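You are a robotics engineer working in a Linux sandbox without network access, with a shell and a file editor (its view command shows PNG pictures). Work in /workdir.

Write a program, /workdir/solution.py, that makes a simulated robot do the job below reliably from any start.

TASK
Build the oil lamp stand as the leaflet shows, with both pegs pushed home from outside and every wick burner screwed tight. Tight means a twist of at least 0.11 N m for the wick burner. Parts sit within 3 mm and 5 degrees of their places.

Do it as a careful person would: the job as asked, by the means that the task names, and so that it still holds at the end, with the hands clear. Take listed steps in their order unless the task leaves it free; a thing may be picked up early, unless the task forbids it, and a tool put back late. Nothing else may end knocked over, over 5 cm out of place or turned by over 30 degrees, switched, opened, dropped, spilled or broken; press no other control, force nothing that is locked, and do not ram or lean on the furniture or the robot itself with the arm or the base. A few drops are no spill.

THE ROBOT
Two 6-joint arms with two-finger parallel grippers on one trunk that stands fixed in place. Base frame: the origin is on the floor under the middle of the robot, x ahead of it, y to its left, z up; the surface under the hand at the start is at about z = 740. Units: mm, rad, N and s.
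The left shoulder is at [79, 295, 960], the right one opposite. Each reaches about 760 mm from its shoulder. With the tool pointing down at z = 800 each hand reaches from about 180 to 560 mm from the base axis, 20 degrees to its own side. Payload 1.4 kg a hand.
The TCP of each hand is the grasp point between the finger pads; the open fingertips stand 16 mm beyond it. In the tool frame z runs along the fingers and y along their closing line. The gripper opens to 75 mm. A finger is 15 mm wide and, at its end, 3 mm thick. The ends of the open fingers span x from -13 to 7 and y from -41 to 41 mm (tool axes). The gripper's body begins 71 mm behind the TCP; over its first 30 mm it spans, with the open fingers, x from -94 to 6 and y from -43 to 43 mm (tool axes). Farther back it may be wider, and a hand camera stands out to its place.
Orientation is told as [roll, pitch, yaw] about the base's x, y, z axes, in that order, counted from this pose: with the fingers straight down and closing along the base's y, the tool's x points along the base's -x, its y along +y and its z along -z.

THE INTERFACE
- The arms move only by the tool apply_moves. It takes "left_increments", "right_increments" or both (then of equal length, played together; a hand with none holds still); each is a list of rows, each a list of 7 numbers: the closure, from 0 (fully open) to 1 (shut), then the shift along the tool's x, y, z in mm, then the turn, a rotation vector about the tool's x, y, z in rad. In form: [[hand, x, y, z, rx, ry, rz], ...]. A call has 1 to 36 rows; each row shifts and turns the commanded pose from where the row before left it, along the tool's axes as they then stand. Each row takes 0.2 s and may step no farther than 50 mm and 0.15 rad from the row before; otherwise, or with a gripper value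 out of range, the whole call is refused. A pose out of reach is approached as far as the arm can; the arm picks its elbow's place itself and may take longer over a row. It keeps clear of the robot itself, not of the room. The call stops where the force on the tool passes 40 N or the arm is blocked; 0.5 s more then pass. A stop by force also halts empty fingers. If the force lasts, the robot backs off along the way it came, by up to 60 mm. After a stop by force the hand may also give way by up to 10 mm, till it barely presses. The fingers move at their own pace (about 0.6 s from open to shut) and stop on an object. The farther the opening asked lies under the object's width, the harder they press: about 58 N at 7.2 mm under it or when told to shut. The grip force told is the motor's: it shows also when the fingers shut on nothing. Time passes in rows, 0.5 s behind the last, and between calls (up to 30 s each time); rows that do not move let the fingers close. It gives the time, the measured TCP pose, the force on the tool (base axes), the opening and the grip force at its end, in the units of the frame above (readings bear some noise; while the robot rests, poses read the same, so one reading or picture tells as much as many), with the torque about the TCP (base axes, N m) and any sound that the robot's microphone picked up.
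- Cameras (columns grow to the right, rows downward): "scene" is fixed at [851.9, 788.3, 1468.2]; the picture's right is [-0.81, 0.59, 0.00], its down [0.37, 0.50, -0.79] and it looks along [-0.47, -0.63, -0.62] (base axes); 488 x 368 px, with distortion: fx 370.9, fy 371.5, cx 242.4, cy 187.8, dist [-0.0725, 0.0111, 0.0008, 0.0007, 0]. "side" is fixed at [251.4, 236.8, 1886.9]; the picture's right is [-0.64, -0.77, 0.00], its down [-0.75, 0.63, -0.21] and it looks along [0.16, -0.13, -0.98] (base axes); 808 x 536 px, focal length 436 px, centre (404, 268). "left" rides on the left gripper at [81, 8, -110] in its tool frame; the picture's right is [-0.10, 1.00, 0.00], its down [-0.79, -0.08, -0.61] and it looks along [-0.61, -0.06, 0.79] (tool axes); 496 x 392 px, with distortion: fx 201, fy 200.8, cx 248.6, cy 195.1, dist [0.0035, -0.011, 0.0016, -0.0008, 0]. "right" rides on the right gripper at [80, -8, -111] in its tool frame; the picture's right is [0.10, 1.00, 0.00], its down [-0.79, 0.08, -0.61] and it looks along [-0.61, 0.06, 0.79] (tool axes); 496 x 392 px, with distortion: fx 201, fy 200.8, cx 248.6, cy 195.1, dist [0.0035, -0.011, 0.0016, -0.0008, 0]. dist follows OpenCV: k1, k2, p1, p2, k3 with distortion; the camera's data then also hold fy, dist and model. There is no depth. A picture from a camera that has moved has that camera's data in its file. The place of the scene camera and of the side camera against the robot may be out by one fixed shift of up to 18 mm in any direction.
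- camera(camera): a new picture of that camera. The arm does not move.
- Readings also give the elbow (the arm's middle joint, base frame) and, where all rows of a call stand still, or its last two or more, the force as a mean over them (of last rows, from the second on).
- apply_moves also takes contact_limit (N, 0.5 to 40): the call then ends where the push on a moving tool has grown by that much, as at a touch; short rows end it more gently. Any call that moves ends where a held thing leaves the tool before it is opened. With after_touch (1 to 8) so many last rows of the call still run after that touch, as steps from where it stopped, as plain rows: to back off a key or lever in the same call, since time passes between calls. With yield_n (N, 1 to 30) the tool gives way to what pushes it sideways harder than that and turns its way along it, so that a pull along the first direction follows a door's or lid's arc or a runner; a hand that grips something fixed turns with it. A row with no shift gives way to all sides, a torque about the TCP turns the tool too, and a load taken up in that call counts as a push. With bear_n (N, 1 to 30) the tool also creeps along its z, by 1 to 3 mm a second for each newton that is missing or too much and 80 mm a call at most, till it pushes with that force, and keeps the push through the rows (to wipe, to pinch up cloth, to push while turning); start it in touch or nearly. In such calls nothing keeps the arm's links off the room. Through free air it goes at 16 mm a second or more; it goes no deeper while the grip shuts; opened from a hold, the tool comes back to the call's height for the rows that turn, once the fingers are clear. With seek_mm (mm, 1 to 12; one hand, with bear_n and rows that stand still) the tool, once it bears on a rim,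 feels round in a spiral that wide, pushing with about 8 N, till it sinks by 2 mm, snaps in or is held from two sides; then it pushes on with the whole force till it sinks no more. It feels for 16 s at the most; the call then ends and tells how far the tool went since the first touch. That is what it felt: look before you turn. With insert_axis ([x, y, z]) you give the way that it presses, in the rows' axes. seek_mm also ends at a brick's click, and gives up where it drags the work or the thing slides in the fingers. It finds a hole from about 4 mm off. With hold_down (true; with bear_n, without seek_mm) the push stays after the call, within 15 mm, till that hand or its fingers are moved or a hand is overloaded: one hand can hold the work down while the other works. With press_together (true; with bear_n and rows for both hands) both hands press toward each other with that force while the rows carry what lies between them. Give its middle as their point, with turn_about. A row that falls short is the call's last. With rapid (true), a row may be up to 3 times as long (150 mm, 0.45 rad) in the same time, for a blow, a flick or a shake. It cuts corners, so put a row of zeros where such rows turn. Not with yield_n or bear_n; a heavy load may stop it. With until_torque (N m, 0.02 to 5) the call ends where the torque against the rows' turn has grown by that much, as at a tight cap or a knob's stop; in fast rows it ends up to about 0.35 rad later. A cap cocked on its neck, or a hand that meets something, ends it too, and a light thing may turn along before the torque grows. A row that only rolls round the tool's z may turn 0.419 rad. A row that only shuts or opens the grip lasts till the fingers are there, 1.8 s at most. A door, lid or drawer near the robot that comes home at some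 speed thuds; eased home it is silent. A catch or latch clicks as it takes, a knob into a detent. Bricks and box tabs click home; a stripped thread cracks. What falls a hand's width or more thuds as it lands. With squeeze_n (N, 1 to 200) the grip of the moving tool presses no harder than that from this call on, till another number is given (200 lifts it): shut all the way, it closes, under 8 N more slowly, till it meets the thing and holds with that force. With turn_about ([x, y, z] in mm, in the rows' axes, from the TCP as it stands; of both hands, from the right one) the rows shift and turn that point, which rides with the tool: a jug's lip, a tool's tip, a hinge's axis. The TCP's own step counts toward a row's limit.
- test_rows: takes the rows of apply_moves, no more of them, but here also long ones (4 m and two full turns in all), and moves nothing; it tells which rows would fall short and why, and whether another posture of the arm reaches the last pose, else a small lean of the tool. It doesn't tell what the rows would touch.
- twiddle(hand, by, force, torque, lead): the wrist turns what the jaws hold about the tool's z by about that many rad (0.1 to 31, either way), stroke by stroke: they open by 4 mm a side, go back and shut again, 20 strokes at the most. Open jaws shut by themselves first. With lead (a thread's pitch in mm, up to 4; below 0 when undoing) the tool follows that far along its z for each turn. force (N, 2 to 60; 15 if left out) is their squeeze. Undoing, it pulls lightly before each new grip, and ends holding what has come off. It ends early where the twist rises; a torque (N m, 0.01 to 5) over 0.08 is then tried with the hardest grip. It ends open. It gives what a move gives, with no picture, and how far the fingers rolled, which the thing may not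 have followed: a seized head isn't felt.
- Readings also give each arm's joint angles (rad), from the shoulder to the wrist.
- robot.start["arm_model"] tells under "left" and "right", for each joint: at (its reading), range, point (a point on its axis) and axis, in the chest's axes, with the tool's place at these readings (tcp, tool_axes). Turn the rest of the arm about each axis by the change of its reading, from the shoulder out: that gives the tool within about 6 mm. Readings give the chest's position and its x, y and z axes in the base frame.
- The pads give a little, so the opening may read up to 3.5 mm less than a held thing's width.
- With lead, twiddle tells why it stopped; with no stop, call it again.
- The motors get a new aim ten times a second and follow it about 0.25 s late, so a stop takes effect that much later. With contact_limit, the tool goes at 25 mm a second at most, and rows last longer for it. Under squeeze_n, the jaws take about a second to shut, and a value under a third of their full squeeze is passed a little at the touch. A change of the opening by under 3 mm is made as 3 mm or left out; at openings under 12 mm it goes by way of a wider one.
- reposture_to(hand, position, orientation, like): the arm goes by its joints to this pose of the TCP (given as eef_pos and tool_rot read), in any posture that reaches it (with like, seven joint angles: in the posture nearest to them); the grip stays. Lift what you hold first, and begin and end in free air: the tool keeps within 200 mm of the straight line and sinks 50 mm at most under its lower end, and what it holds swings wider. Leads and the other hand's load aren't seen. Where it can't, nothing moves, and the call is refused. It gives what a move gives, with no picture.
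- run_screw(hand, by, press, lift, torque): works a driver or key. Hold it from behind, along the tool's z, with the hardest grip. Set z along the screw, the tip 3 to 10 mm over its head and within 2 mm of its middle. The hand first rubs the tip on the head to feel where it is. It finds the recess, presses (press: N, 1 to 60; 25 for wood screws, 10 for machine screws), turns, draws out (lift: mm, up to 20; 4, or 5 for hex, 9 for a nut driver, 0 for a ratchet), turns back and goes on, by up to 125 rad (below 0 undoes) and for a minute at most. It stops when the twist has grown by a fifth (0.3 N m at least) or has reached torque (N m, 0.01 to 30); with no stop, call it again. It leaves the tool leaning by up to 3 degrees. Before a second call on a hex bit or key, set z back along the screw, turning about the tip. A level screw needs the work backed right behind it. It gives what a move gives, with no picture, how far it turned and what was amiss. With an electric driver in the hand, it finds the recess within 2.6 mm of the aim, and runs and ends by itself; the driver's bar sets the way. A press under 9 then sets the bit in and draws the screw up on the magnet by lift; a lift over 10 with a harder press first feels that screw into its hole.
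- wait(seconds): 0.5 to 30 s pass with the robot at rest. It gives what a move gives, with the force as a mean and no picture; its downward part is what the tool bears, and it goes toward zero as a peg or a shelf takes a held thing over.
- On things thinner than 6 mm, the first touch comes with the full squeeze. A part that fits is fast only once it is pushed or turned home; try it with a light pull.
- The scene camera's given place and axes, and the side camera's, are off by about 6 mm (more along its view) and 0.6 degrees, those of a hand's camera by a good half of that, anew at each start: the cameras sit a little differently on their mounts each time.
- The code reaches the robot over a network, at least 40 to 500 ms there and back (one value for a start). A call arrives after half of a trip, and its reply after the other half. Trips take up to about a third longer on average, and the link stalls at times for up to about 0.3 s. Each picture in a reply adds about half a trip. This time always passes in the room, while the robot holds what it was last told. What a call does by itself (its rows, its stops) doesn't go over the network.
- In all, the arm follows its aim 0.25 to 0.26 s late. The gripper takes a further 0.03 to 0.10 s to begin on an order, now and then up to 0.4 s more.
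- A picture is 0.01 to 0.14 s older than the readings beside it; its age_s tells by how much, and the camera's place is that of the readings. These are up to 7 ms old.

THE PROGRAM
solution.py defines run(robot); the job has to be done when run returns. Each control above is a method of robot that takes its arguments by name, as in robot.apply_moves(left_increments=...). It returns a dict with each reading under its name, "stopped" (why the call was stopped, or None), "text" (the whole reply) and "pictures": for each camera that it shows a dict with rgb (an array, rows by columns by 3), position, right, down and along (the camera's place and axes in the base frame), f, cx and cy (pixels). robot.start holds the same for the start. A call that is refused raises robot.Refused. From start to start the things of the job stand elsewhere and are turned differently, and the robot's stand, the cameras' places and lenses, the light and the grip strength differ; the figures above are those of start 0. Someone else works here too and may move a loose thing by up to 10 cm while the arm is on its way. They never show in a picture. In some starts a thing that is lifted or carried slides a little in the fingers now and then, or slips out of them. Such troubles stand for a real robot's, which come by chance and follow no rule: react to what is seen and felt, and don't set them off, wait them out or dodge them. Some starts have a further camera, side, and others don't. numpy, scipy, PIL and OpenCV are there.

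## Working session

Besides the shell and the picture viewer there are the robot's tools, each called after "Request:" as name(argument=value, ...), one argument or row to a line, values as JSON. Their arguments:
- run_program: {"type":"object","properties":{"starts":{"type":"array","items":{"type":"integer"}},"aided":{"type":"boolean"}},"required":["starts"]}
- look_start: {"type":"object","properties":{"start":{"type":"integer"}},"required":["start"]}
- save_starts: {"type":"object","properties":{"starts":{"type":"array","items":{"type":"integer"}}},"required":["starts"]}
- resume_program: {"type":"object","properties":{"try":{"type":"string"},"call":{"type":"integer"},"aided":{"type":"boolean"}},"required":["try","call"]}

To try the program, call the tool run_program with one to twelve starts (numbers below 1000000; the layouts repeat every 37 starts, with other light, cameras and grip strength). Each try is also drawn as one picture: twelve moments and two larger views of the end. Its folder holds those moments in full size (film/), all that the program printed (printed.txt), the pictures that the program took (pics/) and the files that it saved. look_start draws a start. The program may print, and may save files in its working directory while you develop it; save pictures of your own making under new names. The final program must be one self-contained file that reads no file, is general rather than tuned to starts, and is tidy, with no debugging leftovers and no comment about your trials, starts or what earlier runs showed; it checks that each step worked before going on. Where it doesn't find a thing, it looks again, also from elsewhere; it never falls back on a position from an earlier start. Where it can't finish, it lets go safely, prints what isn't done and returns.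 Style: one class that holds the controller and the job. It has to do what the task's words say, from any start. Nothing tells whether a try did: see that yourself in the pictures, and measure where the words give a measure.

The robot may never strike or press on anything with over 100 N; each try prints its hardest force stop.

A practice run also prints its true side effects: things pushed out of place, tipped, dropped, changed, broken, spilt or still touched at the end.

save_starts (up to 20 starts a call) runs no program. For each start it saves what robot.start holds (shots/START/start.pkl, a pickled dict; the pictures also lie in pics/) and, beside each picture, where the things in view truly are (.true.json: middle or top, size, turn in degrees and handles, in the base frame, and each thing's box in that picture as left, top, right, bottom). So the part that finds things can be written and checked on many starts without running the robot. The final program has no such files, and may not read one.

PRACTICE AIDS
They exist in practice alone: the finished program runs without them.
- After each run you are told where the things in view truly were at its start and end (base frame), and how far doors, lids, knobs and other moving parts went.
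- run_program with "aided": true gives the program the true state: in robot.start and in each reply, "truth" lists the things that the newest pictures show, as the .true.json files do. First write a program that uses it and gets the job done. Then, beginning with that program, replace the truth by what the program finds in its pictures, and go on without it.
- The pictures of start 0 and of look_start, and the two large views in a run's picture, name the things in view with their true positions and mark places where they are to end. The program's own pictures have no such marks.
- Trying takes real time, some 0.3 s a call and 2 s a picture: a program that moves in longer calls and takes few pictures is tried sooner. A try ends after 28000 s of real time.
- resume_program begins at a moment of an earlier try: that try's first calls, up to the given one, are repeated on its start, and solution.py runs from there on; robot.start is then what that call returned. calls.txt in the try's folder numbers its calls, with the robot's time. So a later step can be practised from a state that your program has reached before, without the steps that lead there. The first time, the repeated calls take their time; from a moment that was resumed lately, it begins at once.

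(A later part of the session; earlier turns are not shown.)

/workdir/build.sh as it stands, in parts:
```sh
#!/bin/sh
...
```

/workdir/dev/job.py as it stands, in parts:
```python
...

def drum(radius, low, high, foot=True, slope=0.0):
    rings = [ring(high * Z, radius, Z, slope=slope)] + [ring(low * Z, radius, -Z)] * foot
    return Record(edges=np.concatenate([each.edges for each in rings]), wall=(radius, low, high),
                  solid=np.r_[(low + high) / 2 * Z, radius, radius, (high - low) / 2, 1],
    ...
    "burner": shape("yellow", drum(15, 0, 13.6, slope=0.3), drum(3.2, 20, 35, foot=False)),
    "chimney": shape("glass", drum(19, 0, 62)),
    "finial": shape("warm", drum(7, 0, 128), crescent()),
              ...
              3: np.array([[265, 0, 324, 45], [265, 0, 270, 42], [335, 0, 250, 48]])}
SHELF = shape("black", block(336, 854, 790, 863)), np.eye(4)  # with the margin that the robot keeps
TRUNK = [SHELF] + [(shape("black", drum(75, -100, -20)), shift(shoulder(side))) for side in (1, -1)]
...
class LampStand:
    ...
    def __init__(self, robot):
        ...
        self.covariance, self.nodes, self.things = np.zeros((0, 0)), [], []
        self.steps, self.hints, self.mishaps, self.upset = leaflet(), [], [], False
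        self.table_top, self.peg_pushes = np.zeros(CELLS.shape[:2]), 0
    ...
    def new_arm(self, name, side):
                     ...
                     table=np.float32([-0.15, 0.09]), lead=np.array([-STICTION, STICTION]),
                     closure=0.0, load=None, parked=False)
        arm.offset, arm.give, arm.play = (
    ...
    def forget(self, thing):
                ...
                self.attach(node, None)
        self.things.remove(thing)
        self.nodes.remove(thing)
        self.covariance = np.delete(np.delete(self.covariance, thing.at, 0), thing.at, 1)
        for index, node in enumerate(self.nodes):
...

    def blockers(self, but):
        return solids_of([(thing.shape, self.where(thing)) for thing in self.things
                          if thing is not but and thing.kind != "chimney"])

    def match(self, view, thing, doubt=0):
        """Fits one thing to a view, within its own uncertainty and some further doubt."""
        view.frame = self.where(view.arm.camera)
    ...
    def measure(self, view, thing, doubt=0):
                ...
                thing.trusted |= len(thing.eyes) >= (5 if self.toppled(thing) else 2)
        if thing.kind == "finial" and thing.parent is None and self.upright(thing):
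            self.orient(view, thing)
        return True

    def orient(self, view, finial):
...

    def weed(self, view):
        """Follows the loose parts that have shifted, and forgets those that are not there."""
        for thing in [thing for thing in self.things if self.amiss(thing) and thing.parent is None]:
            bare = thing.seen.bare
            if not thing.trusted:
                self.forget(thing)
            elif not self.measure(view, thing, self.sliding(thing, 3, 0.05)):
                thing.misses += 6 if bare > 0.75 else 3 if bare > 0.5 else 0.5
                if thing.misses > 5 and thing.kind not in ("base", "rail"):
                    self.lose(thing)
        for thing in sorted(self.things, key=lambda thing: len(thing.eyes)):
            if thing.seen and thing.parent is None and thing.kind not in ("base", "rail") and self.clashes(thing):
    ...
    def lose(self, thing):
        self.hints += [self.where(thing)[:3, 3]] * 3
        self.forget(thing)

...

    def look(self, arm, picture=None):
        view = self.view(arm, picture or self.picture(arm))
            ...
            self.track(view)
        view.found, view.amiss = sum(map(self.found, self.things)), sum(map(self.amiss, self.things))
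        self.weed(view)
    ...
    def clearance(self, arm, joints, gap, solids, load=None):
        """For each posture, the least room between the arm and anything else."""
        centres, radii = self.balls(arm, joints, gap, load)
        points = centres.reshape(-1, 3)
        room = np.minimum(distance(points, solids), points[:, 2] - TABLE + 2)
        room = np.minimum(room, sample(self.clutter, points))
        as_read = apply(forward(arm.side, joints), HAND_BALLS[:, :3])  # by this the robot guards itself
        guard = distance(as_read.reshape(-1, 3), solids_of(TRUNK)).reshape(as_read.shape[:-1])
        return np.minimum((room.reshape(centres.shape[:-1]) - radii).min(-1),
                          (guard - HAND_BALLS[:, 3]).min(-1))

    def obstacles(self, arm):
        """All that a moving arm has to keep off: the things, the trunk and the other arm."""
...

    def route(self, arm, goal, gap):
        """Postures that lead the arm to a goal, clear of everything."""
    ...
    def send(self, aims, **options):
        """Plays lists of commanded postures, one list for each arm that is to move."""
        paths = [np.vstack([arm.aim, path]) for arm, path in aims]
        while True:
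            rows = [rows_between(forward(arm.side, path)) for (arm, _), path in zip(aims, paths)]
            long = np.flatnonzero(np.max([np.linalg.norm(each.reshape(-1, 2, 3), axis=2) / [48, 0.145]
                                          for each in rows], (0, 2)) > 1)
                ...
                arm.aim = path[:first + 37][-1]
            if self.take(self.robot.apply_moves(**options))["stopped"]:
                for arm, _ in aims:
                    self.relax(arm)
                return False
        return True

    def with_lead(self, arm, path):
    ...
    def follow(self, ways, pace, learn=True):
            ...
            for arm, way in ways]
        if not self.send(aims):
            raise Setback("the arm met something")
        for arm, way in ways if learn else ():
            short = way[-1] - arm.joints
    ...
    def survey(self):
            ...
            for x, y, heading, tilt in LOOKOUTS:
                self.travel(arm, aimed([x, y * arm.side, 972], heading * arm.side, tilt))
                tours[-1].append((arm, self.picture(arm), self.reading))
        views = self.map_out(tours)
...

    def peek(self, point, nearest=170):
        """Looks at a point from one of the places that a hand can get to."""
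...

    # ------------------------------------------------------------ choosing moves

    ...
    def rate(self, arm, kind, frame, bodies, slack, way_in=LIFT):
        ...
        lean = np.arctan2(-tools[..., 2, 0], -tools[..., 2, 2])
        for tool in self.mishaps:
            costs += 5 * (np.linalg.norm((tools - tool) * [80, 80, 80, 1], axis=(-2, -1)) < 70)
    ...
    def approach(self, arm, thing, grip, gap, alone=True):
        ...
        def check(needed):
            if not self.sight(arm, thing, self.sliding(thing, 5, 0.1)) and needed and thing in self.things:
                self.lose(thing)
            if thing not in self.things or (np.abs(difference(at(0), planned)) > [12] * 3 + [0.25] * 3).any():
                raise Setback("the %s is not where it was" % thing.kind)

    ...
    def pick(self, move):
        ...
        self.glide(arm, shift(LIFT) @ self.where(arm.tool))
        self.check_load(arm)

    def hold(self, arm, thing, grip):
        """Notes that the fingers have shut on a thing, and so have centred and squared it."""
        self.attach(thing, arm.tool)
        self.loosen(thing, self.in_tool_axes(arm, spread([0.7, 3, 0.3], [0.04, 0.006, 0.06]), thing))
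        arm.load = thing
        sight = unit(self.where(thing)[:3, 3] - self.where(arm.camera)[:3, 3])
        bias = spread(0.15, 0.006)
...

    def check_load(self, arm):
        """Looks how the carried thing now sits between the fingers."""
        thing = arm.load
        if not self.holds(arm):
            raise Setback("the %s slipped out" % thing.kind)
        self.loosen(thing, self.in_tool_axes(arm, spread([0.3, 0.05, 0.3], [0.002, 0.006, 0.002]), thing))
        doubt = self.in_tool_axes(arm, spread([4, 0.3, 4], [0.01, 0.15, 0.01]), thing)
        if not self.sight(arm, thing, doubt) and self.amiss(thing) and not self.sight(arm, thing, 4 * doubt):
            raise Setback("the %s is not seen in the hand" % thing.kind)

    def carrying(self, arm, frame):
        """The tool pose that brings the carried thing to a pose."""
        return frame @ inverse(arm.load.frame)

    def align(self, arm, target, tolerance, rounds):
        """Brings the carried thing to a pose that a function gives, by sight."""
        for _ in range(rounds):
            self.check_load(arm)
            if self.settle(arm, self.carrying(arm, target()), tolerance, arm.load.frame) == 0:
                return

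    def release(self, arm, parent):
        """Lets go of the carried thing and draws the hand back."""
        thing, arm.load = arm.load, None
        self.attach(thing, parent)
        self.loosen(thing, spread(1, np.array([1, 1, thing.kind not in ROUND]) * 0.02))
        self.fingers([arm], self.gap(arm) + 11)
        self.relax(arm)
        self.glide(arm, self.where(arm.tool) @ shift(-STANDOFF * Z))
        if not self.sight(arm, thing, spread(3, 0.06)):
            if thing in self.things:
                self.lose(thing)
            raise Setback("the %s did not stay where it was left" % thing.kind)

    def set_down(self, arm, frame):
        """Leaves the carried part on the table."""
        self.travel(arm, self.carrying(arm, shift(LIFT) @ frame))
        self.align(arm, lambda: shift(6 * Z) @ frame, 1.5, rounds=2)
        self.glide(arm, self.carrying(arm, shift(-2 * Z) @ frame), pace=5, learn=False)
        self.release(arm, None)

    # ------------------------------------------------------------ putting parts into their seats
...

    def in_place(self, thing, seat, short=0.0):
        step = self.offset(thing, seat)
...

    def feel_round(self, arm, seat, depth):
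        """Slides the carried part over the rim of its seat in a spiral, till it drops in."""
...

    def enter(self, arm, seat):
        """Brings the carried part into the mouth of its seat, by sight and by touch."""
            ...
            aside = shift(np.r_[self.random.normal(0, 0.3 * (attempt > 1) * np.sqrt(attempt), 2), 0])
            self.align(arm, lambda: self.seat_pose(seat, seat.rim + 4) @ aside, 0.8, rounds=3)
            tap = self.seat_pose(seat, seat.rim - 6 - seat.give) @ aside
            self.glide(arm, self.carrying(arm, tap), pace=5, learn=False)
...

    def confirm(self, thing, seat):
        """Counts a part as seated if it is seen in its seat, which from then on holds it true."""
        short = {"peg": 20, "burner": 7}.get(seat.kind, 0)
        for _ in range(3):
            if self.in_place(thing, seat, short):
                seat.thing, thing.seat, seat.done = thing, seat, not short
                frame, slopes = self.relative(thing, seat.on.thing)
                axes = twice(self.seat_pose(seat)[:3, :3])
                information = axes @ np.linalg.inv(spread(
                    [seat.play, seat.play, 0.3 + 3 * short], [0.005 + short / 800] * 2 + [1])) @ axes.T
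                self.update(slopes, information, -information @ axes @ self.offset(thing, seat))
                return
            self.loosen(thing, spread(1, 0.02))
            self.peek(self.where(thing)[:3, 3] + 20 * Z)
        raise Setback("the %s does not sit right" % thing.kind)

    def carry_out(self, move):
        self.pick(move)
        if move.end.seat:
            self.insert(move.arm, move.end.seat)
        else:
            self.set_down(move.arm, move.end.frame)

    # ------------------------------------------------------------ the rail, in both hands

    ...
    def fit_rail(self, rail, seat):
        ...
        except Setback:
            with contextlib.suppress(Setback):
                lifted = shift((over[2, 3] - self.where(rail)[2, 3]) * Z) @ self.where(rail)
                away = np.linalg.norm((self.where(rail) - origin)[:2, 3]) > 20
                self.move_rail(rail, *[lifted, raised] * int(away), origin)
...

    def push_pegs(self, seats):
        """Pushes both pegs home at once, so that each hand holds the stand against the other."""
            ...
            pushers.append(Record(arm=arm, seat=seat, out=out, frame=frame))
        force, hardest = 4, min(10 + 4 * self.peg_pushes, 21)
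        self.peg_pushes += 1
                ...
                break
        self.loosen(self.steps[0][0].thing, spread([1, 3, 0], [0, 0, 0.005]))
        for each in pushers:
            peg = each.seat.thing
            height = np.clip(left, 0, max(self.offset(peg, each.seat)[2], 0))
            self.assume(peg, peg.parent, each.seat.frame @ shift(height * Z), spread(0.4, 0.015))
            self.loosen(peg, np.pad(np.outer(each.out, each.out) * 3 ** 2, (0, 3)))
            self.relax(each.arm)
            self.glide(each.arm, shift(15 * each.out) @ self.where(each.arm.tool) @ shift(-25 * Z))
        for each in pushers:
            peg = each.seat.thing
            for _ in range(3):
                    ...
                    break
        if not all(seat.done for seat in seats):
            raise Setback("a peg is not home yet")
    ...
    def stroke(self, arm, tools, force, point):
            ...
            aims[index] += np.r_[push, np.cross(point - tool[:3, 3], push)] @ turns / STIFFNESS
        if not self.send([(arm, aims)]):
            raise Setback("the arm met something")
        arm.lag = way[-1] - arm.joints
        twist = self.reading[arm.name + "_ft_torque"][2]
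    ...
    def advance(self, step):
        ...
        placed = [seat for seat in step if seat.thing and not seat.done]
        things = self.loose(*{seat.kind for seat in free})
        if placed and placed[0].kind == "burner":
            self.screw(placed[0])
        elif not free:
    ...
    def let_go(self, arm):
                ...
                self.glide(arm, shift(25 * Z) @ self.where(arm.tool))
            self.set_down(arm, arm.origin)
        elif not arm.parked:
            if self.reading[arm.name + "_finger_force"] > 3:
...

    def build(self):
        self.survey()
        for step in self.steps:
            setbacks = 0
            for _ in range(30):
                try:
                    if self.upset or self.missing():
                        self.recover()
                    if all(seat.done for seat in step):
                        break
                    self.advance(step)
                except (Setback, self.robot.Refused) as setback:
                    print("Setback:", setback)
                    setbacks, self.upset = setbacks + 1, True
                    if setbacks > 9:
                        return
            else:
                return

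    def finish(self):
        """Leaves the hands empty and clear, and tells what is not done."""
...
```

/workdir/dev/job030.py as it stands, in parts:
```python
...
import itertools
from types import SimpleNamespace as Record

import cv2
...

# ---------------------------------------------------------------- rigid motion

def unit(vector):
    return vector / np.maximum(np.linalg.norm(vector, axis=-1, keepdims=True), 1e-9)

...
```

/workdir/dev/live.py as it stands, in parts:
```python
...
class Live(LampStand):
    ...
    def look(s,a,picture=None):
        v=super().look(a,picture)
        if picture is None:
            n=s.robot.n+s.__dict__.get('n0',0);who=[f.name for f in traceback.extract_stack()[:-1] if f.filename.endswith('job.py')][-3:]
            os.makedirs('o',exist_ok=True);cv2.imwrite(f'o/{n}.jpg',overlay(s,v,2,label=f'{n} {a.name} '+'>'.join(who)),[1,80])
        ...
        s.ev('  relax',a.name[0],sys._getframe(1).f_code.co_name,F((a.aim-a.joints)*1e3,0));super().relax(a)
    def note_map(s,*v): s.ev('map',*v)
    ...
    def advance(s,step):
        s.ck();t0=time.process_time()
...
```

```bash
cd /workdir && cat > /tmp/e1.py <<'E'
import sys;sys.path.insert(0,'/workdir')
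from ed import ed
ed('a',
'def drum(radius, low, high, foot=True, slope=0.0):','def drum(radius, low, high, foot=True, slope=0.0, waist=0.0):',
'wall=(radius, low, high),','wall=(radius - waist, low, high),',
'drum(19, 0, 62)','drum(19, 0, 62.3, waist=1.3)',
'block(336, 854, 790, 863)','block(340, 854, 790, 863)')
ed('c',
'self.steps, self.hints, self.mishaps, self.upset = leaflet(), [], [], False',
'self.steps, self.upset = leaflet(), False\n        self.hints, self.losses, self.mishaps = [], [], []',
'closure=0.0, load=None, parked=False)','closure=0.0, load=None, parked=False, in_doubt=False)',
'''        self.things.remove(thing)
        self.nodes.remove(thing)
''','''        if thing.seat:
            thing.seat.thing, thing.seat.done = None, False
        self.things.remove(thing)
        self.nodes.remove(thing)
''',
('    def blockers(self, but):','    def match('),'''    def blockers(self, but):
        """What can hide a thing: the shelf and all other things, except glass in a hand."""
        clear = [arm.load for arm in self.arms if arm.load and arm.load.kind == "chimney"]
        return solids_of(self.bodies(but, *clear) + [SHELF])

''',
'''        if thing.kind == "finial" and thing.parent is None and self.upright(thing):
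            self.orient(view, thing)
        return True
''','''        if thing.parent is None and thing.kind == "finial" and self.upright(thing):
            self.orient(view, thing)
        if thing.parent is None and thing.kind in ("post", "green", "yellow", "burner") and self.toppled(thing):
            self.reverse(view, thing)
        return True

    def reverse(self, view, thing):
        """Turns a lying part end for end if its outline in all views so far suggests so."""
        middle = shift(thing.shape.solids[0, :3])
        other = thing.frame @ middle @ spin(np.pi * X) @ inverse(middle)
        match = (0.5 - likeness(view, "cloth")) * (1 - (view.covered | silhouette(view, self.bodies(thing))))
        now, then = (match[silhouette(view, [(thing.shape, frame)]) > 0].sum() for frame in (thing.frame, other))
        thing.votes += now - then
        if thing.votes < 0:
            thing.frame, thing.votes = other, -thing.votes
''',
('    def weed(self, view):','        for thing in sorted(self.things, key=lambda thing: len(thing.eyes)):'),
'''    def weed(self, view):
        """Follows the loose parts that have shifted, and forgets those that are not there."""
        for thing in list(filter(self.amiss, self.things)):
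            bare = thing.seen.bare
            if not thing.trusted:
                self.lose(thing) if len(thing.eyes) > 1 else self.forget(thing)
            elif thing.parent is None and not self.measure(view, thing, self.sliding(thing, 3, 0.05)):
                thing.misses += 6 if bare > 0.75 else 3 if bare > 0.5 else 0.5
                if thing.misses > 5 and thing.kind not in ("base", "rail"):
                    self.lose(thing)
''',
'        self.hints += [self.where(thing)[:3, 3]] * 3\n','        self.losses.append(self.where(thing)[:3, 3])\n',
('    def look(self, arm, picture=None):','        view.found, view.amiss'),
'''    def stand(self):
        """The base and all that is seated on it."""
        return [seat.thing for seat in self.seats() if seat.thing]

    def follow_stand(self, view):
        """Measures all things in a view, and looks farther round if the stand is not where it was."""
        start, stand, outcomes = self.state(), self.stand(), []
        for size in (0, 8, 30):
            self.restore(start)
            if size:
                self.loosen(stand[0], self.sliding(stand[0], size, size / 250))
            self.track(view)
            if sum(map(self.amiss, stand)) <= sum(map(self.found, stand)):
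                return
            outcomes.append(self.state())
        self.restore(outcomes[0])
        view.frame = self.where(view.arm.camera)

    def look(self, arm, picture=None):
        view = self.view(arm, picture or self.picture(arm))
        self.follow_stand(view)
''')
ed('d',
'''        centres, radii = self.balls(arm, joints, gap, load)
        points = centres.reshape(-1, 3)''','''        centres, radii = self.balls(arm, joints, gap, load)
        points, hand = centres.reshape(-1, 3), hand_balls(gap)''',
'as_read = apply(forward(arm.side, joints), HAND_BALLS[:, :3])','as_read = apply(forward(arm.side, joints), hand[:, :3])',
'(guard - HAND_BALLS[:, 3]).min(-1))','(guard - hand[:, 3]).min(-1))',
('    def obstacles(self, arm):','    def route('),'''    def limbs(self, arm, margin):
        """An arm as a few coarse bodies."""
        centres, radii = self.balls(arm, arm.joints, self.gap(arm))
        fingers = apply(self.where(arm.tool), np.array([[-20, 0, -35]]))[0]
        return [(Record(solids=[np.r_[centre, [radius + margin] * 3, 1]]), np.eye(4))
                for centre, radius in [*zip(centres, radii), (fingers, 30)] if radius > 15]

    def obstacles(self, arm):
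        """All that a moving arm has to keep off: the things, the trunk and the other arm."""
        return solids_of(self.bodies(arm.load) + TRUNK + self.limbs(self.other(arm), 15))

''',
'''        """Plays lists of commanded postures, one list for each arm that is to move."""
''','''        """Plays lists of commanded postures, one list for each arm that is to move.

        Gives the reason if the robot stopped on the way.
        """
''',
'''            if self.take(self.robot.apply_moves(**options))["stopped"]:
                for arm, _ in aims:
                    self.relax(arm)
                return False
        return True
''','''            if reason := self.take(self.robot.apply_moves(**options))["stopped"]:
                for arm, _ in aims:
                    self.relax(arm)
                return reason
        return None
''',
'''        if not self.send(aims):
            raise Setback("the arm met something")
''','''        if reason := self.send(aims):
            raise Setback(reason)
''')
ed('e',
'''                self.travel(arm, aimed([x, y * arm.side, 972], heading * arm.side, tilt))
                tours''','''                with contextlib.suppress(Setback):
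                    self.travel(arm, aimed([x, y * arm.side, 972], heading * arm.side, tilt))
                tours''',
('    def peek(self','    # ------------------------------------------------------------ choosing moves'),
'''    def lookout(self, arms, point, nearest, taste):
        """An arm, and a pose from which it sees a point; a function rates the line of sight."""
        options, count = [], 400
        floor = TABLE + max([SHAPES[kind].skin[:, 2].max() for kind in self.missing()], default=0) + 30
        for arm in arms:
            other = self.other(arm)
            screens = solids_of(self.bodies(other.load) + TRUNK + self.limbs(other, 0) * bool(other.load))
            swing = np.arctan2(*(point - shoulder(arm.side))[1::-1])
            tools = aimed(point, swing + self.random.uniform(-1.2, 1.2, count), self.random.uniform(0, 0.8, count))
            ranges = self.random.uniform(nearest, 450, count)
            rays = unit(self.random.uniform([-0.55, -0.6, 1], [0.2, 0.6, 1], (count, 3)))
            tools = tools @ shift(-ranges[:, None] * rays - arm.mount[:3, 3])
            joints = self.reach(arm, tools, spare=0.08)
            able = np.flatnonzero(np.isfinite(joints[:, 0]) & (tools[:, 2, 3] > floor))
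            for index in able[self.clearance(arm, joints[able], OPENING, self.obstacles(arm)) > 35]:
                eye = apply(tools[index], arm.mount[None, :3, 3])[0]
                sight = unit(eye - point)
                cost = (ranges[index] + self.random.uniform(0, 120) + taste(sight) + 40 * arm.parked
                        + 300 * hidden((point + 45 * sight)[None], eye, screens)[0]
                        + 300 * (np.linalg.norm(eye - self.where(arm.camera)[:3, 3]) < 90))
                options.append((cost, arm, tools[index]))
        return min(options, key=lambda each: each[0])[1:] if options else (None, None)

    def peek(self, point, nearest=170, taste=lambda sight: 0):
        """Looks at a point from one of the places that a hand can get to."""
        arm, tool = self.lookout(self.arms, point, nearest, taste)
        if not arm:
            return None
        self.travel(arm, tool, OPENING)
        return self.look(arm)

    def hunt(self):
        """Takes more views, of the likeliest places first, while parts are missing."""
        for attempt in range(12):
            if not self.missing():
                self.losses = []
                return
            places = [self.where(thing)[:3, 3] for thing in self.things if not thing.trusted]
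            if places and attempt % 4 < 3:
                place = self.random.choice(places)
            elif self.losses and attempt % 3 < 2:
                place = self.random.choice(self.losses) + self.random.normal(0, 12 * attempt, 3)
            elif self.hints:
                place = self.hints.pop()
            else:
                place = self.random.choice(CELLS[self.table_top > 30, 0])
            view = self.peek(np.r_[place[:2], TABLE + 20], nearest=250)
            if view:
                yield view

''',
'''        for tool in self.mishaps:''','''        eyes = apply(tools @ shift(-STANDOFF * Z), arm.mount[None, :3, 3]).reshape(-1, 3)
        costs += 2.5 * hidden(eyes, frame[:3, 3] + way_in, solids_of([SHELF])).reshape(costs.shape)
        for tool in self.mishaps:''',
('''            if not self.sight(arm, thing, self.sliding(thing, 5, 0.1)) and needed''','''                raise Setback("the %s is not where it was"'''),
'''            if not self.sight(arm, thing, self.sliding(thing, 5, 0.1)) and needed:
                thing.trusted = not thing.seen or thing.seen.count < 25
            if (thing not in self.sure(thing.kind)
                    or (np.abs(difference(at(0), planned)) > [12] * 3 + [0.25] * 3).any()):
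''',
'''        arm.load = thing
        sight =''','''        arm.load, arm.in_doubt = thing, False
        sight =''',
('    def check_load(self, arm):','    def carrying('),
'''    def check_load(self, arm):
        """Looks how the carried thing now sits between the fingers, where it may have slid down."""
        thing = arm.load
        if not self.holds(arm):
            raise Setback("the %s slipped out" % thing.kind)
        self.loosen(thing, self.in_tool_axes(arm, spread([0.3, 0.05, 0.3], [0.002, 0.004, 0.002]), thing))
        picture, slide = self.picture(arm), spread([0.5, 0.5, 5], 0)
        view = self.view(arm, picture)
        fast, slid = (self.match(view, thing, doubt) for doubt in (0, slide))
        if fast and slid and slid.good and slid.support > fast.support + 0.07 and abs(slid.step[2]) > 1:
            self.measure(view, thing, slide)
            arm.in_doubt = True
        self.look(arm, picture)
        arm.in_doubt |= self.amiss(thing)

    def witness(self, arm):
        """Has the other hand's camera see the carried thing from the side, where any slip shows."""
        thing, other, closing = arm.load, self.other(arm), self.where(arm.tool)[:3, 1]
        doubt = self.in_tool_axes(arm, spread([3, 0.3, 3], [0.01, 0.1, 0.01]), thing)
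        arm.in_doubt, seen = False, False
        for scale in (1, 1, 9):
            tool = self.lookout([other], self.where(thing)[:3, 3], 170, lambda sight: -400 * abs(sight @ closing))[1]
            if tool is None:
                break
            self.travel(other, tool, OPENING, alone=False)
            view, before = self.view(other, self.picture(other)), self.state()
            self.loosen(thing, scale * doubt)
            self.track(view)
            if seen := self.found(thing) and thing.seen.support > 0.6:
                break
            self.restore(before)
        self.park(other)
        self.look(arm)
        if not seen and self.amiss(thing) and not self.sight(arm, thing, 4 * doubt):
            raise Setback("the %s is not seen in the hand" % thing.kind)

''',
'''            self.check_load(arm)
            if self.settle(''','''            self.check_load(arm)
            if arm.in_doubt:
                self.witness(arm)
            if self.settle(''',
('    def release(self, arm, parent):','    def set_down('),
'''    def release(self, arm, parent):
        """Lets go of the carried thing and draws the hand back; tells whether it is still seen."""
        thing, arm.load = arm.load, None
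        self.attach(thing, parent)
        thing.votes = 0
        self.loosen(thing, spread(1, np.array([1, 1, thing.kind not in ROUND]) * 0.02))
        self.fingers([arm], self.gap(arm) + 11)
        self.relax(arm)
        self.glide(arm, self.where(arm.tool) @ shift(-STANDOFF * Z))
        return self.sight(arm, thing, spread(3, 0.06))

''',
'''        """Leaves the carried part on the table."""
''','''        """Leaves the carried part on the table."""
        thing = arm.load
''',
'''        self.release(arm, None)
''','''        if not self.release(arm, None):
            thing.trusted = False
            raise Setback("the %s did not stay where it was left" % thing.kind)

    def put_back(self, arm):
        """Leaves the carried part where it came from or, if the hand cannot, at a free place."""
        thing = arm.load
        frames = [arm.origin] if apply(arm.origin, thing.shape.skin)[:, 2].min() < TABLE + 8 else []
        frames = np.reshape(frames + [stop.frame for stop in self.stops_for(thing)], (-1, 1, 4, 4))
        frames = (frames @ SYMMETRIES[thing.kind]).reshape(-1, 4, 4)
        tools = self.carrying(arm, frames)
        joints = self.reach(arm, np.stack([tools, shift(LIFT) @ tools, tools @ shift(-STANDOFF * Z)], 1))
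        for index in np.flatnonzero(np.isfinite(joints).all((1, 2))):
            if self.clearance(arm, joints[index], self.gap(arm) + 11, self.obstacles(arm)).min() > 1:
                return self.set_down(arm, frames[index])
        raise Setback("there is no place for the %s" % thing.kind)
''')
ed('f',
('    def in_place(self','    def feel_round('),'''    def in_place(self, thing, seat, short):
        """Whether a part is in its seat. There only the finial is still free to stand askew."""
        step = self.offset(thing, seat)
        step[2] -= np.clip(step[2], 0, short)
        return (np.hypot(*step[:2]) < 3 + seat.play and abs(step[2]) < 3.5
                and np.linalg.norm(step[3:]) < np.radians(3.5 if thing.kind == "finial" else 7))

    def sink(self, arm, seat, height):
        """Moves the carried part along its way in. It is centred only where the seat does not guide it."""
        way = height * Z - self.offset(arm.load, seat)[:3] * [seat.play > 1, seat.play > 1, 1]
        self.glide(arm, shift(self.seat_pose(seat)[:3, :3] @ way) @ self.where(arm.tool), pace=6, learn=False)

''',
'''            self.align(arm, lambda: self.seat_pose(seat, seat.rim + 4) @ aside, 0.8, rounds=3)
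''','''            arm.in_doubt |= attempt % 3 == 2
            self.align(arm, lambda: self.seat_pose(seat, seat.rim + 4) @ aside, 0.8, rounds=3)
            self.check_stand(arm)
''',
'''    def enter(self, arm, seat):''','''    def check_stand(self, arm):
        """Makes sure that the stand was seen in the last view, or is in one more."""
        base, *parts = self.stand()
        if not any(map(self.found, [base, *parts])) and not self.sight(arm, base, self.sliding(base, 5, 0.02)):
            self.loosen(base, self.sliding(base, 15, 0.05))
            base.trusted = bool(parts)
            raise Setback("the stand is not where it was")

    def enter(self, arm, seat):''',
('    def confirm(self, thing, seat):','    def carry_out('),
'''    def confirm(self, thing, seat):
        """Counts a part as seated if it is seen in its seat, which from then on holds it true."""
        short, supports = {"peg": 20, "burner": 7}.get(seat.kind, 0), []
        for _ in range(3):
            if self.found(thing) and self.in_place(thing, seat, short):
                break
            self.loosen(thing, spread(1, 0.02))
            view = self.peek(self.where(thing)[:3, 3] + 20 * Z)
            if view and not self.found(thing):
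                self.measure(view, thing, spread(3, 0.06))
            supports += [thing.seen.support] if thing.seen else []
        if max(supports, default=1) < 0.42:
            self.lose(thing)
            raise Setback("the %s did not stay in its seat" % thing.kind)
        if not self.in_place(thing, seat, short):
            raise Setback("the %s does not sit right" % thing.kind)
        seat.thing, thing.seat, seat.done = thing, seat, not short
        axes = twice(self.seat_pose(seat)[:3, :3])
        information = axes @ np.linalg.inv(spread(
            [seat.play, seat.play, 0.3 + 3 * short], [0.005 + short / 800] * 2 + [1])) @ axes.T
        self.update(self.relative(thing, seat.on.thing)[1], information,
                    -information @ axes @ self.offset(thing, seat))

''',
('        force, hardest = 4, min(','        self.loosen(self.steps[0][0].thing'),
'''        left = self.squeeze_pegs(pushers)
''',
'''    def push_pegs(self, seats):''','''    def squeeze_pegs(self, pushers):
        """Pushes both pegs, harder as they stop short; tells how far they are left from home."""
        force, left = 4, 20.0
        for _ in range(12):
            before = self.pinches()
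            self.press([(each.arm, -force * each.out, point + 4 * self.where(each.arm.tool)[:3, 2])
                        for each, point in zip(pushers, before)])
            closer = np.linalg.norm(before[0] - before[1]) - np.linalg.norm(np.subtract(*self.pinches()))
            felt = np.mean([self.miss(each.arm, self.seat_pose(each.seat) @ each.frame)[:3] @ -each.out
                            for each in pushers])
            if felt < -4:  # a fingertip has slid off
                break
            left, force = felt, force + 3 * (closer < 1.5)
            if force > min((7 if left < 1.5 else 13) + 4 * self.peg_pushes, 25):
                break
        return left

    def push_pegs(self, seats):''',
('''            peg = each.seat.thing
            for _ in range(3):''','        if not all(seat.done for seat in seats):'),
'''            peg = each.seat.thing
            for _ in range(3):
                self.peek(self.where(peg)[:3, 3] + 40 * each.out, 140, lambda sight: 400 * abs(sight @ each.out))
                if self.found(peg):
                    break
            each.seat.done = self.offset(peg, each.seat)[2] < (3.5 if left < 1.5 else 1.5) + self.peg_pushes / 2
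        self.peg_pushes += 1
''',
'''        if not self.send([(arm, aims)]):
            raise Setback("the arm met something")
''','''        if reason := self.send([(arm, aims)]):
            raise Setback(reason)
''',
'''        things = self.loose(*{seat.kind for seat in free})
''','''        things = self.loose(*{seat.kind for seat in free})
        things = [thing for thing in things if thing.parent] or things  # one that sits badly goes first
''',
'            self.set_down(arm, arm.origin)\n','            self.put_back(arm)\n',
('    def build(self):','    def finish(self):'),'''    def build(self):
        """Works on the first unfinished step till none is left, or one fails too often."""
        self.survey()
        setbacks = [0] * len(self.steps)
        for _ in range(150):
            undone = [index for index, step in enumerate(self.steps) if not all(seat.done for seat in step)]
            if not undone or setbacks[undone[0]] > 11:
                return
            try:
                if self.upset or self.missing():
                    self.recover()
                self.advance(next(step for step in self.steps if not all(seat.done for seat in step)))
            except (Setback, self.robot.Refused) as setback:
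                print("Setback:", setback)
                setbacks[undone[0]] += 1
                self.upset = True

''')
E
./py /tmp/e1.py && ./build.sh && grep -n "table_top" dev/job.py
```

```text
806:        self.table_top, self.peg_pushes = np.zeros(CELLS.shape[:2]), 0
1443:        self.table_top = ndimage.distance_transform_edt(np.pad(top, 1))[1:-1, 1:-1] * CELL
1526:                place = self.random.choice(CELLS[self.table_top > 30, 0])
1592:        room = np.min([distance(grid, solids), sample(self.clutter, grid), sample(self.table_top, grid) + 10], 0)
1601:                       sample(self.table_top, skin).min() - 10) > 12:
```

```bash
cd /workdir && cat > /tmp/e2.py <<'E'
import sys;sys.path.insert(0,'/workdir')
from ed import ed
ed('a','from types import SimpleNamespace as Record\n','',
'''

# ---------------------------------------------------------------- rigid motion
''','''

class Record:
    """A bundle of named values."""

    def __init__(self, **fields):
        vars(self).update(fields)


# ---------------------------------------------------------------- rigid motion
''')
ed('c','''        self.table_top, self.peg_pushes = np.zeros(CELLS.shape[:2]), 0
''','''        self.peg_pushes = 0
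        self.table_top = 40.0 * (np.abs(CELLS[:, :, 0, :2] - [475, 0]) < [275, 620]).all(-1)
''',
'''            if not thing.trusted:
                self.lose(thing) if len(thing.eyes) > 1 else self.forget(thing)
''','''            if not thing.trusted:
                self.lose(thing)
''',
'''        self.losses.append(self.where(thing)[:3, 3])
''','''        """Forgets a part. If it was ever well seen, the search for it begins at that place."""
        if len(thing.eyes) > 1:
            self.losses.append(self.where(thing)[:3, 3])
''')
ed('e','''    def lookout(self, arms, point, nearest, taste):
        """An arm, and a pose from which it sees a point; a function rates the line of sight."""''',
'''    def go_and_see(self, arms, point, nearest, taste):
        """Takes one of some arms to where it sees a point; a function rates the line of sight."""''',
'''        return min(options, key=lambda each: each[0])[1:] if options else (None, None)
''','''        for _, arm, tool in sorted(options, key=lambda each: each[0])[:3]:
            with contextlib.suppress(Setback):
                self.travel(arm, tool, OPENING, alone=len(arms) > 1)
                return arm
        return None
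''',
('        arm, tool = self.lookout(self.arms','    def hunt('),'''        arm = self.go_and_see(self.arms, point, nearest, taste)
        return arm and self.look(arm)

''',
('            tool = self.lookout([other]','            view, before ='),
'''            if not self.go_and_see([other], self.where(thing)[:3, 3], 170, lambda sight: -400 * abs(sight @ closing)):
                break
''')
s=open('/workdir/dev/live.py').read()
s=s.replace("        if picture is None:\n","        if not s.__dict__.get('mapping'):\n")
s=s.replace("    def note_map(","""    def map_out(s,t):
        s.mapping=True;v=super().map_out(t);s.mapping=False;return v
    def measure(s,v,t,doubt=0):
        c=sys._getframe(1).f_code.co_name;r=super().measure(v,t,doubt)
        if c=='check_load': s.ev('  SLID',t.kind,F(t.seen.step[:3]),round(t.seen.support,2))
        return r
    def witness(s,a):
        t=a.load;b=t.frame
        try: super().witness(a)
        finally: s.ev('  WITNESS',t.kind,D(t.frame@shift(20*Z),b@shift(20*Z)))
    def track(s,v):
        super().track(v)
        if sys._getframe(1).f_code.co_name=='witness':
            n=s.robot.n+s.__dict__.get('n0',0);cv2.imwrite(f'o/{n}.jpg',overlay(s,v,2,label=f'{n} witness'),[1,80]);t=s.other(v.arm).load
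            s.ev('  wit',t.seen and f'{t.seen.good} sup{t.seen.support:.2f} n{t.seen.count} w{t.seen.weakest:.2f}')
    def squeeze_pegs(s,p):
        s.pushers=p
        try: r=super().squeeze_pegs(p)
        finally: s.pushers=None
        s.ev('  left',round(r,1));return r
    def reverse(s,v,t):
        b=t.frame;super().reverse(v,t)
        if t.frame is not b: s.ev('  REVERSED',s.nm(t),round(t.votes))
    def note_map(""")
s=s.replace("for (a,f,_),q in zip(p,b)])","for (a,f,_),q in zip(p,b)],[F(s.miss(e.arm,s.seat_pose(e.seat)@e.frame)[:3]@-e.out) for e in s.__dict__.get('pushers') or []])")
s=s.replace("dict(mishaps=[],peg_pushes=0).items(): vars(j).setdefault(k,v)","dict(mishaps=[],peg_pushes=0,losses=[]).items(): vars(j).setdefault(k,v)\n    for a in j.arms: vars(a).setdefault('in_doubt',False)")
open('/workdir/dev/live.py','w').write(s)
s=open('/workdir/dev/dry.py').read()
s=s.replace("        return True\n    def follow","        return None\n    def check_load(s,a): s.look(a)\n    def follow")
open('/workdir/dev/dry.py','w').write(s)
E
./py /tmp/e2.py && ./build.sh && cat dry.sh dev/dry.sh 2>/dev/null; ls runs/030_start2 | grep -v ck_; cat > dev/t_rev.py <<'E'
from rp import *
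class L(Live):
    def reverse(s,v,t):
        b=t.frame;super().reverse(v,t);print(s.robot.i,t.kind,F(s.where(t)[:3,3]),F(s.where(t)[:3,2],2),round(t.votes),'FLIP' if t.frame is not b else '')
d,Lg=calls('030_start15');R=Replay('030_start15',712,2000)
j=ckload(d,712);j.__class__=L;j.robot=R;os.makedirs('/tmp/x_start15',exist_ok=True);os.chdir('/tmp/x_start15')
for i in list(range(694,713))+list(range(767,773)):
    nm,k,o=R.reply(i);R.i=i
    if nm=='camera': j.look([a for a in j.arms if a.name==k['camera']][0],o['pictures'][k['camera']])
    else: j.take(o)
E
./py dev/t_rev.py
```

```text
export OMP_NUM_THREADS=1; python dry.py "$1" > /tmp/a.txt 2>&1 & python dry.py "$2" > /tmp/b.txt 2>&1; wait; cat /tmp/a.txt /tmp/b.txt
calls.txt
ev.txt
film
film.png
log.pkl
o
pics
printed.txt
solution.py
698 green [483.9, -280.3, 762.0] [-0.85, -0.52, 0.0] 9 FLIP
700 green [448.2, -301.8, 762.0] [0.86, 0.52, -0.0] 7 FLIP
702 green [448.1, -301.9, 762.0] [0.86, 0.52, -0.0] 8 
704 green [448.1, -301.8, 762.0] [0.86, 0.52, -0.0] 26 
706 green [483.6, -280.4, 762.0] [-0.86, -0.52, 0.0] 74 FLIP
708 green [483.7, -280.4, 762.0] [-0.86, -0.52, 0.0] 143 
710 green [483.8, -280.4, 762.0] [-0.86, -0.52, 0.0] 285 
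712 green [483.9, -280.4, 762.0] [-0.86, -0.52, 0.0] 291 
767 green [484.8, -275.9, 762.0] [-0.87, -0.5, 0.0] 299 
770 green [484.7, -279.5, 762.0] [-0.86, -0.52, 0.0] 415 
772 green [483.3, -281.3, 762.0] [-0.85, -0.53, 0.0] 476 
```

```bash
cd /workdir && cat > dev/t_sl.py <<'E'
import sys;sys.path[:0]=['/workdir/dev'];import job030;sys.modules['job']=job030
from rp import *
d=drum(19,0,62.3);d.wall=(17.7,0,62);GL=shape('glass',d)
R=[]
class L(Live):
    def look(s,a,picture=None):
        if a.load and sys._getframe(2).f_code.co_name=='check_load':
            pic=s.picture(a);v=s.view(a,pic);t=a.load;keep=s.random,t.shape;s.random=np.random.default_rng(1)
            if t.kind=='chimney': t.shape=GL
            f,w=(s.match(v,t,x) for x in(0,spread([.5,.5,5],0)));s.random,t.shape=keep
            if f and w: R.append((run,s.robot.i,t.kind,f.support,w.support,w.step[2],f.good,w.good))
            return LampStand.look(s,a,pic)
        return LampStand.look(s,a,picture)
for run,st,sp in eval(sys.argv[1]): replay(run,sp,L,st)
pickle.dump(R,open(sys.argv[2],'wb'))
E
(./py dev/t_sl.py "[('030_start2',37,400),('030_start2',888,1090),('030_start15',35,110)]" /tmp/s1.pkl > /tmp/a1.txt 2>&1 &  ./py dev/t_sl.py "[('030_start6',35,500),('030_start6',954,1258)]" /tmp/s2.pkl > /tmp/a2.txt 2>&1; wait); cat /tmp/a1.txt /tmp/a2.txt | tail
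cat > /tmp/st.py <<'E'
import pickle,numpy as np
R=sum([pickle.load(open(f'/tmp/s{s}.pkl','rb')) for s in (1,2)],[])
for k in sorted({r[2] for r in R}):
    A=np.array([r[3:] for r in R if r[2]==k],float);print(k,len(A),'sup',np.round(np.percentile(A[:,0],[2,10,50]),2),'gain',np.round(np.percentile(A[:,1]-A[:,0],[50,90,98]),2),'dz',np.round(np.percentile(abs(A[:,2]),[50,90,98]),2),'bad',int((1-A[:,3]).sum()))
for r in R:
    if r[4]>r[3]+.04 and abs(r[5])>.8 or not r[6]: print(r[:3],np.round(r[3:],2))
E
./py /tmp/st.py
```

```text
Setback: the chimney is not where it was
Setback: the chimney does not sit right
Setback: the chimney does not sit right
Setback: no clear way for the left arm
Setback: the chimney is not where it was
Setback: the chimney does not sit right
Setback: out of the right arm's reach
burner 10 sup [0.68 0.75 0.81] gain [0.   0.03 0.03] dz [0.06 0.31 0.44] bad 0
chimney 55 sup [0.41 0.56 0.67] gain [0.01 0.21 0.31] dz [0.31 1.5  5.41] bad 3
finial 9 sup [0.65 0.67 0.73] gain [0.   0.04 0.07] dz [0.41 2.42 5.52] bad 1
green 23 sup [0.49 0.54 0.67] gain [-0.    0.03  0.13] dz [0.12 0.82 2.46] bad 2
peg 27 sup [0.34 0.54 0.85] gain [0.01 0.08 0.12] dz [0.24 2.4  2.88] bad 3
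post 37 sup [0.71 0.79 0.91] gain [-0.    0.01  0.08] dz [0.11 0.42 3.2 ] bad 2
yellow 28 sup [0.58 0.59 0.72] gain [0.   0.03 0.03] dz [0.07 0.27 0.37] bad 0
('030_start2', 160, 'peg') [0.44 0.46 0.12 0.   0.  ]
('030_start2', 191, 'peg') [0.64 0.68 2.24 1.   1.  ]
('030_start2', 193, 'peg') [0.34 0.45 3.18 0.   0.  ]
('030_start2', 248, 'green') [ 0.47  0.48 -0.02  0.    0.  ]
('030_start2', 259, 'green') [0.5  0.51 0.65 0.   0.  ]
('030_start2', 904, 'chimney') [0.6  0.66 1.14 1.   1.  ]
('030_start2', 1009, 'chimney') [0.68 0.94 1.41 1.   1.  ]
('030_start2', 1015, 'chimney') [ 0.51  0.53 -0.19  0.    0.  ]
('030_start2', 1034, 'chimney') [0.76 0.89 1.54 1.   1.  ]
('030_start15', 46, 'post') [0.79 0.79 0.02 0.   0.  ]
('030_start15', 91, 'post') [ 0.57  0.71 -3.11  0.    1.  ]
('030_start6', 188, 'peg') [ 0.78  0.89 -1.15  1.    1.  ]
('030_start6', 233, 'peg') [0.6  0.66 2.35 1.   1.  ]
('030_start6', 235, 'peg') [0.34 0.48 2.61 0.   0.  ]
('030_start6', 1049, 'chimney') [0.62 0.9  0.87 1.   1.  ]
('030_start6', 1053, 'chimney') [ 0.52  0.58 -5.44  1.    0.  ]
('030_start6', 1055, 'chimney') [ 0.38  0.31 -2.8   0.    0.  ]
('030_start6', 1135, 'chimney') [ 0.4   0.68 -0.1   0.    1.  ]
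('030_start6', 1240, 'finial') [0.83 0.91 1.45 0.   1.  ]
```

```bash
cd /workdir && cat > /tmp/e3.py <<'E'
import sys;sys.path.insert(0,'/workdir')
from ed import ed
ed('e','abs(slid.step[2]) > 1','slid.step[2] < -1')
s=open('/workdir/dev/live.py').read()
s=s.replace("        s.ck();t0=time.process_time()\n","        if s.robot.n>int(open('/workdir/dev/limit.txt').read()): raise KeyError('limit')\n        s.ck();t0=time.process_time()\n")
open('/workdir/dev/live.py','w').write(s)
E
./py /tmp/e3.py && ./build.sh && echo 40 > dev/limit.txt && cd dev && (nohup nice ../py dry.py "[28,35,0,4,27,8,22,7,18,26,31,33,36]" > /tmp/dry1.txt 2>&1 &) ; sleep 1; echo ok
```

```text
ok
```

Request:
resume_program(
  try="030_start15",
  call=73,
)

```text
start 15: the program ran to its end; ended at 229 s after 49 calls; force stops 0; side effects: none; picture: runs/031_start15/film.png
truly, at the start (base frame, mm): lamp stand base middle [456.0, 20.0, 755.0], turned -90.0 degrees; lamp rail middle [334.0, 25.0, 749.0], turned -92.0 degrees; stand post middle [556.0, 43.0, 796.0], turned 114.0 degrees; locking peg middle [237.0, 22.0, 748.0], turned -114.0 degrees; stand post middle [559.0, -13.0, 796.0], turned 150.0 degrees; locking peg middle [254.0, -76.0, 748.0], turned -103.0 degrees; green oil lamp middle [577.0, 174.0, 766.0], turned 91.0 degrees; glass chimney middle [403.0, 308.0, 771.0], turned 64.0 degrees; yellow oil lamp middle [322.0, 466.0, 766.0], turned 27.0 degrees; glass chimney middle [394.0, 441.0, 771.0], turned -68.0 degrees; yellow oil lamp middle [325.0, -261.0, 766.0], turned 78.0 degrees; glass chimney middle [401.0, -329.0, 771.0], turned -12.0 degrees; green oil lamp middle [438.0, -259.0, 766.0], turned -24.0 degrees; glass chimney middle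 [595.0, -225.0, 771.0], turned -138.0 degrees; crescent finial middle [460.0, -424.0, 828.0], turned 13.0 degrees; wick burner middle [228.0, 220.0, 757.0], turned 85.0 degrees
truly, at the end (base frame, mm): lamp stand base middle [456.0, 20.0, 755.0], turned -90.0 degrees; lamp rail middle [334.0, 25.0, 749.0], turned -92.0 degrees; stand post middle [456.0, 198.0, 804.0], turned 90.0 degrees; locking peg middle [237.0, 22.0, 748.0], turned -114.0 degrees; stand post middle [456.0, -158.0, 804.0], turned 90.0 degrees; locking peg middle [254.0, -76.0, 748.0], turned -103.0 degrees; green oil lamp middle [577.0, 174.0, 766.0], turned 91.0 degrees; glass chimney middle [403.0, 308.0, 771.0], turned 64.0 degrees; glass chimney middle [394.0, 441.0, 771.0], turned -68.0 degrees; yellow oil lamp middle [325.0, -261.0, 766.0], turned 78.0 degrees; glass chimney middle [401.0, -329.0, 771.0], turned -12.0 degrees; green oil lamp middle [438.0, -259.0, 766.0], turned -24.0 degrees; glass chimney middle [595.0, -225.0, 771.0], turned -138.0 degrees; crescent finial middle [460.0, -424.0, 828.0], turned 13.0 degrees; wick burner middle [228.0, 220.0, 757.0], turned 85.0 degrees; wick burner middle [552.0, 291.0, 757.0], turned -47.0 degrees
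ceback (most recent call last):
  File "/workdir/dev/live.py", line 124, in run
    try: j.build();j.finish()
         ~~~~~~~^^
  File "/workdir/dev/job.py", line 2255, in build
    self.advance(next(step for step in self.steps if not all(seat.done for seat in step)))
    ~~~~~~~~~~~~^^^^^^^^^^^^^^^^^^^^^^^^^^^^^^^^^^^^^^^^^^^^^^^^^^^^^^^^^^^^^^^^^^^^^^^^^^
  File "/workdir/dev/live.py", line 58, in advance
    if s.robot.n>int(open('/workdir/dev/limit.txt').read()): raise KeyError('limit')
                                                             ^^^^^^^^^^^^^^^^^^^^^^^
KeyError: 'limit'
```

```bash
cd /workdir && grep -v "  relax" runs/031_start15/ev.txt | cut -c1-200 | head -50; cat /tmp/dry1.txt; cat m.sh
```

```text
  73  146.7 resumed /workdir/runs/030_start15/ck_73_146.70.pkl
  73  146.7 CK 73
  73  146.7 MOVE post[560.0, 43.0, 740.0] left -> seat [459.0, 199.0, 748.0] w 24 tilt 30 30
  77  164.2   look l check>sight 5/0  
  79  166.7   look l check>sight 5/0  
  83  173.4   shut [23.4] [24]
  84  173.4   look l carry_out>pick 5/0   load post sup0.95 n66 col0.88 w0.94 step[-0.1, -0.2, 0.4, -0.2, 0.0, 0.0]
  87  176.4   look l pick>check_load 5/0   load post sup0.92 n67 col0.86 w0.64 step[0.2, 0.0, -0.1, -0.0, 0.0, 0.0]
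  90  184.7   look l align>check_load 6/0   load post sup0.73 n65 col0.98 w0.69 step[-0.0, 0.0, -0.0, 0.0, 0.1, -0.0]
  96  192.0   look l align>check_load 5/0   load post sup0.69 n67 col0.96 w0.62 step[-0.1, 0.0, -0.1, 0.1, 0.1, -0.0]
 101  197.6   look l align>check_load 4/0   load post sup0.47 n68 col0.98 w0.49 step[0.2, 0.0, -0.0, 0.0, 0.0, 0.0]
 106  205.3   tap rim 22 [-0.9, 0.2, 25.4] [0.9, 1.3, 21.7, 0.3, -0.1, 0.1] up 0
 107  205.3   look l enter>check_load 4/0   load post sup0.40 n68 col0.96 w0.28 step[0.1, 0.0, -0.1, 0.0, 0.1, 0.0]
 108  207.3   sink 26 [-0.2, -0.2, 22.9, 0.0, -0.1, -0.1] [-0.6, -0.1, 25.8, 0.1, -0.1, -0.1] [0.5, -0.4, -3.1]
 109  207.3   look l align>check_load 5/0   load post sup0.66 n68 col0.98 w0.61 step[0.5, 0.1, 0.1, 0.0, -0.1, -0.0]
 110  209.9   tap rim 22 [-0.2, 0.4, 25.2] [0.7, 1.8, 14.5, 0.4, 0.1, -0.0] up 0
 111  209.9   look l enter>check_load 5/0   load post sup0.50 n50 col0.98 w0.52 step[0.0, 0.0, -0.0, 0.0, 0.0, -0.0]
 112  213.1   sink -3.0 [0.4, 0.7, 15.3, 0.3, 0.1, -0.1] [0.4, 1.1, 2.1, 0.2, 0.1, -0.1] [-0.4, 0.1, 7.7]
 114  216.3   press [(6, -0.9)] []
 115  217.9   sink -3.0 [0.3, 0.8, 3.0, 0.2, 0.0, -0.1] [0.3, 1.1, 2.1, 0.2, 0.0, -0.1] [-1.9, 0.3, 7.3]
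 117  221.1   press [(11, -1.2)] []
 118  222.8   sink -3.0 [0.6, 0.7, 3.3, 0.2, 0.1, -0.1] [0.2, 0.6, 2.3, 0.2, 0.1, -0.1] [0.0, 0.8, 6.8]
 122  228.6   look l release>sight 7/0  
 122  228.6   confirm post [-0.0, 0.8, 0.9, 1.1, -0.5, 0.0] [-0.1, -0.2, 0.4, 0.3, -0.2, 0.0]
 122  228.6 Traceback (most recent call last):
  File "/workdir/dev/live.py", line 124, in run
    try: j.build();j.finish()
         ~~~~~~~^^
  File "/workdir/dev/job.py", line 2255, in build
    self.advance(next(step for step in self.steps if not all(seat.done for seat in step)))
    ~~~~~~~~~~~~^^^^^^^^^^^^^^^^^^^^^^^^^^^^^^^^^^^^^^^^^^^^^^^^^^^^^^^^^^^^^^^^^^^^^^^^^^
  File "/workdir/dev/live.py", line 58, in advance
    if s.robot.n>int(open('/workdir/dev/limit.txt').read()): raise KeyError('limit')
                                                             ^^^^^^^^^^^^^^^^^^^^^^^
KeyError: 'limit'

 122  228.6 END ['rail', 'peg', 'peg', 'green', 'yellow', 'yellow', 'green', 'burner', 'burner', 'burner', 'burner', 'chimney', 'chimney', 'chimney', 'chimney', 'finial']
 122  228.6 CK 122
python3.13: can't open file '/workdir/dry.py': [Errno 2] No such file or directory
#!/bin/bash
# m.sh RUN cols scale call...
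d=$(ls -d runs/$1* | head -1); c=$2; s=$3; shift 3; f=(); for n in "$@"; do f+=("$d/o/$n.jpg"); done
python mont.py v/m.png $c $s "${f[@]}"
```

```bash
cd /workdir && (nohup nice ./py dev/dry.py "[28,35,0,4,27,8,22,7,18,26,31,33,36]" > /tmp/dry1.txt 2>&1 &) ; cat crop.sh; ./crop.sh 031_start15 330 260 730 700 1.0 4 87 90 101 109
```

```text
#!/bin/bash
# crop.sh RUN x0 y0 x1 y1 scale cols call...
python - "$@" <<'PY'
import sys,glob,cv2,numpy as np
r=glob.glob(f'/workdir/runs/{sys.argv[1]}*')[0];x0,y0,x1,y1=map(int,sys.argv[2:6]);s=float(sys.argv[6]);c=int(sys.argv[7]);T=[]
for n in sys.argv[8:]:
    im=cv2.resize(cv2.imread(f'{r}/o/{n}.jpg')[y0:y1,x0:x1],None,fx=s,fy=s,interpolation=cv2.INTER_CUBIC)
    im=(255*(im/255.)**.75).astype(np.uint8);cv2.putText(im,n,(4,16),0,.6,(0,255,255),1);T.append(im)
while len(T)%c: T.append(0*T[0])
cv2.imwrite('/workdir/v/m.png',np.vstack([np.hstack(T[i:i+c]) for i in range(0,len(T),c)]))
PY
```

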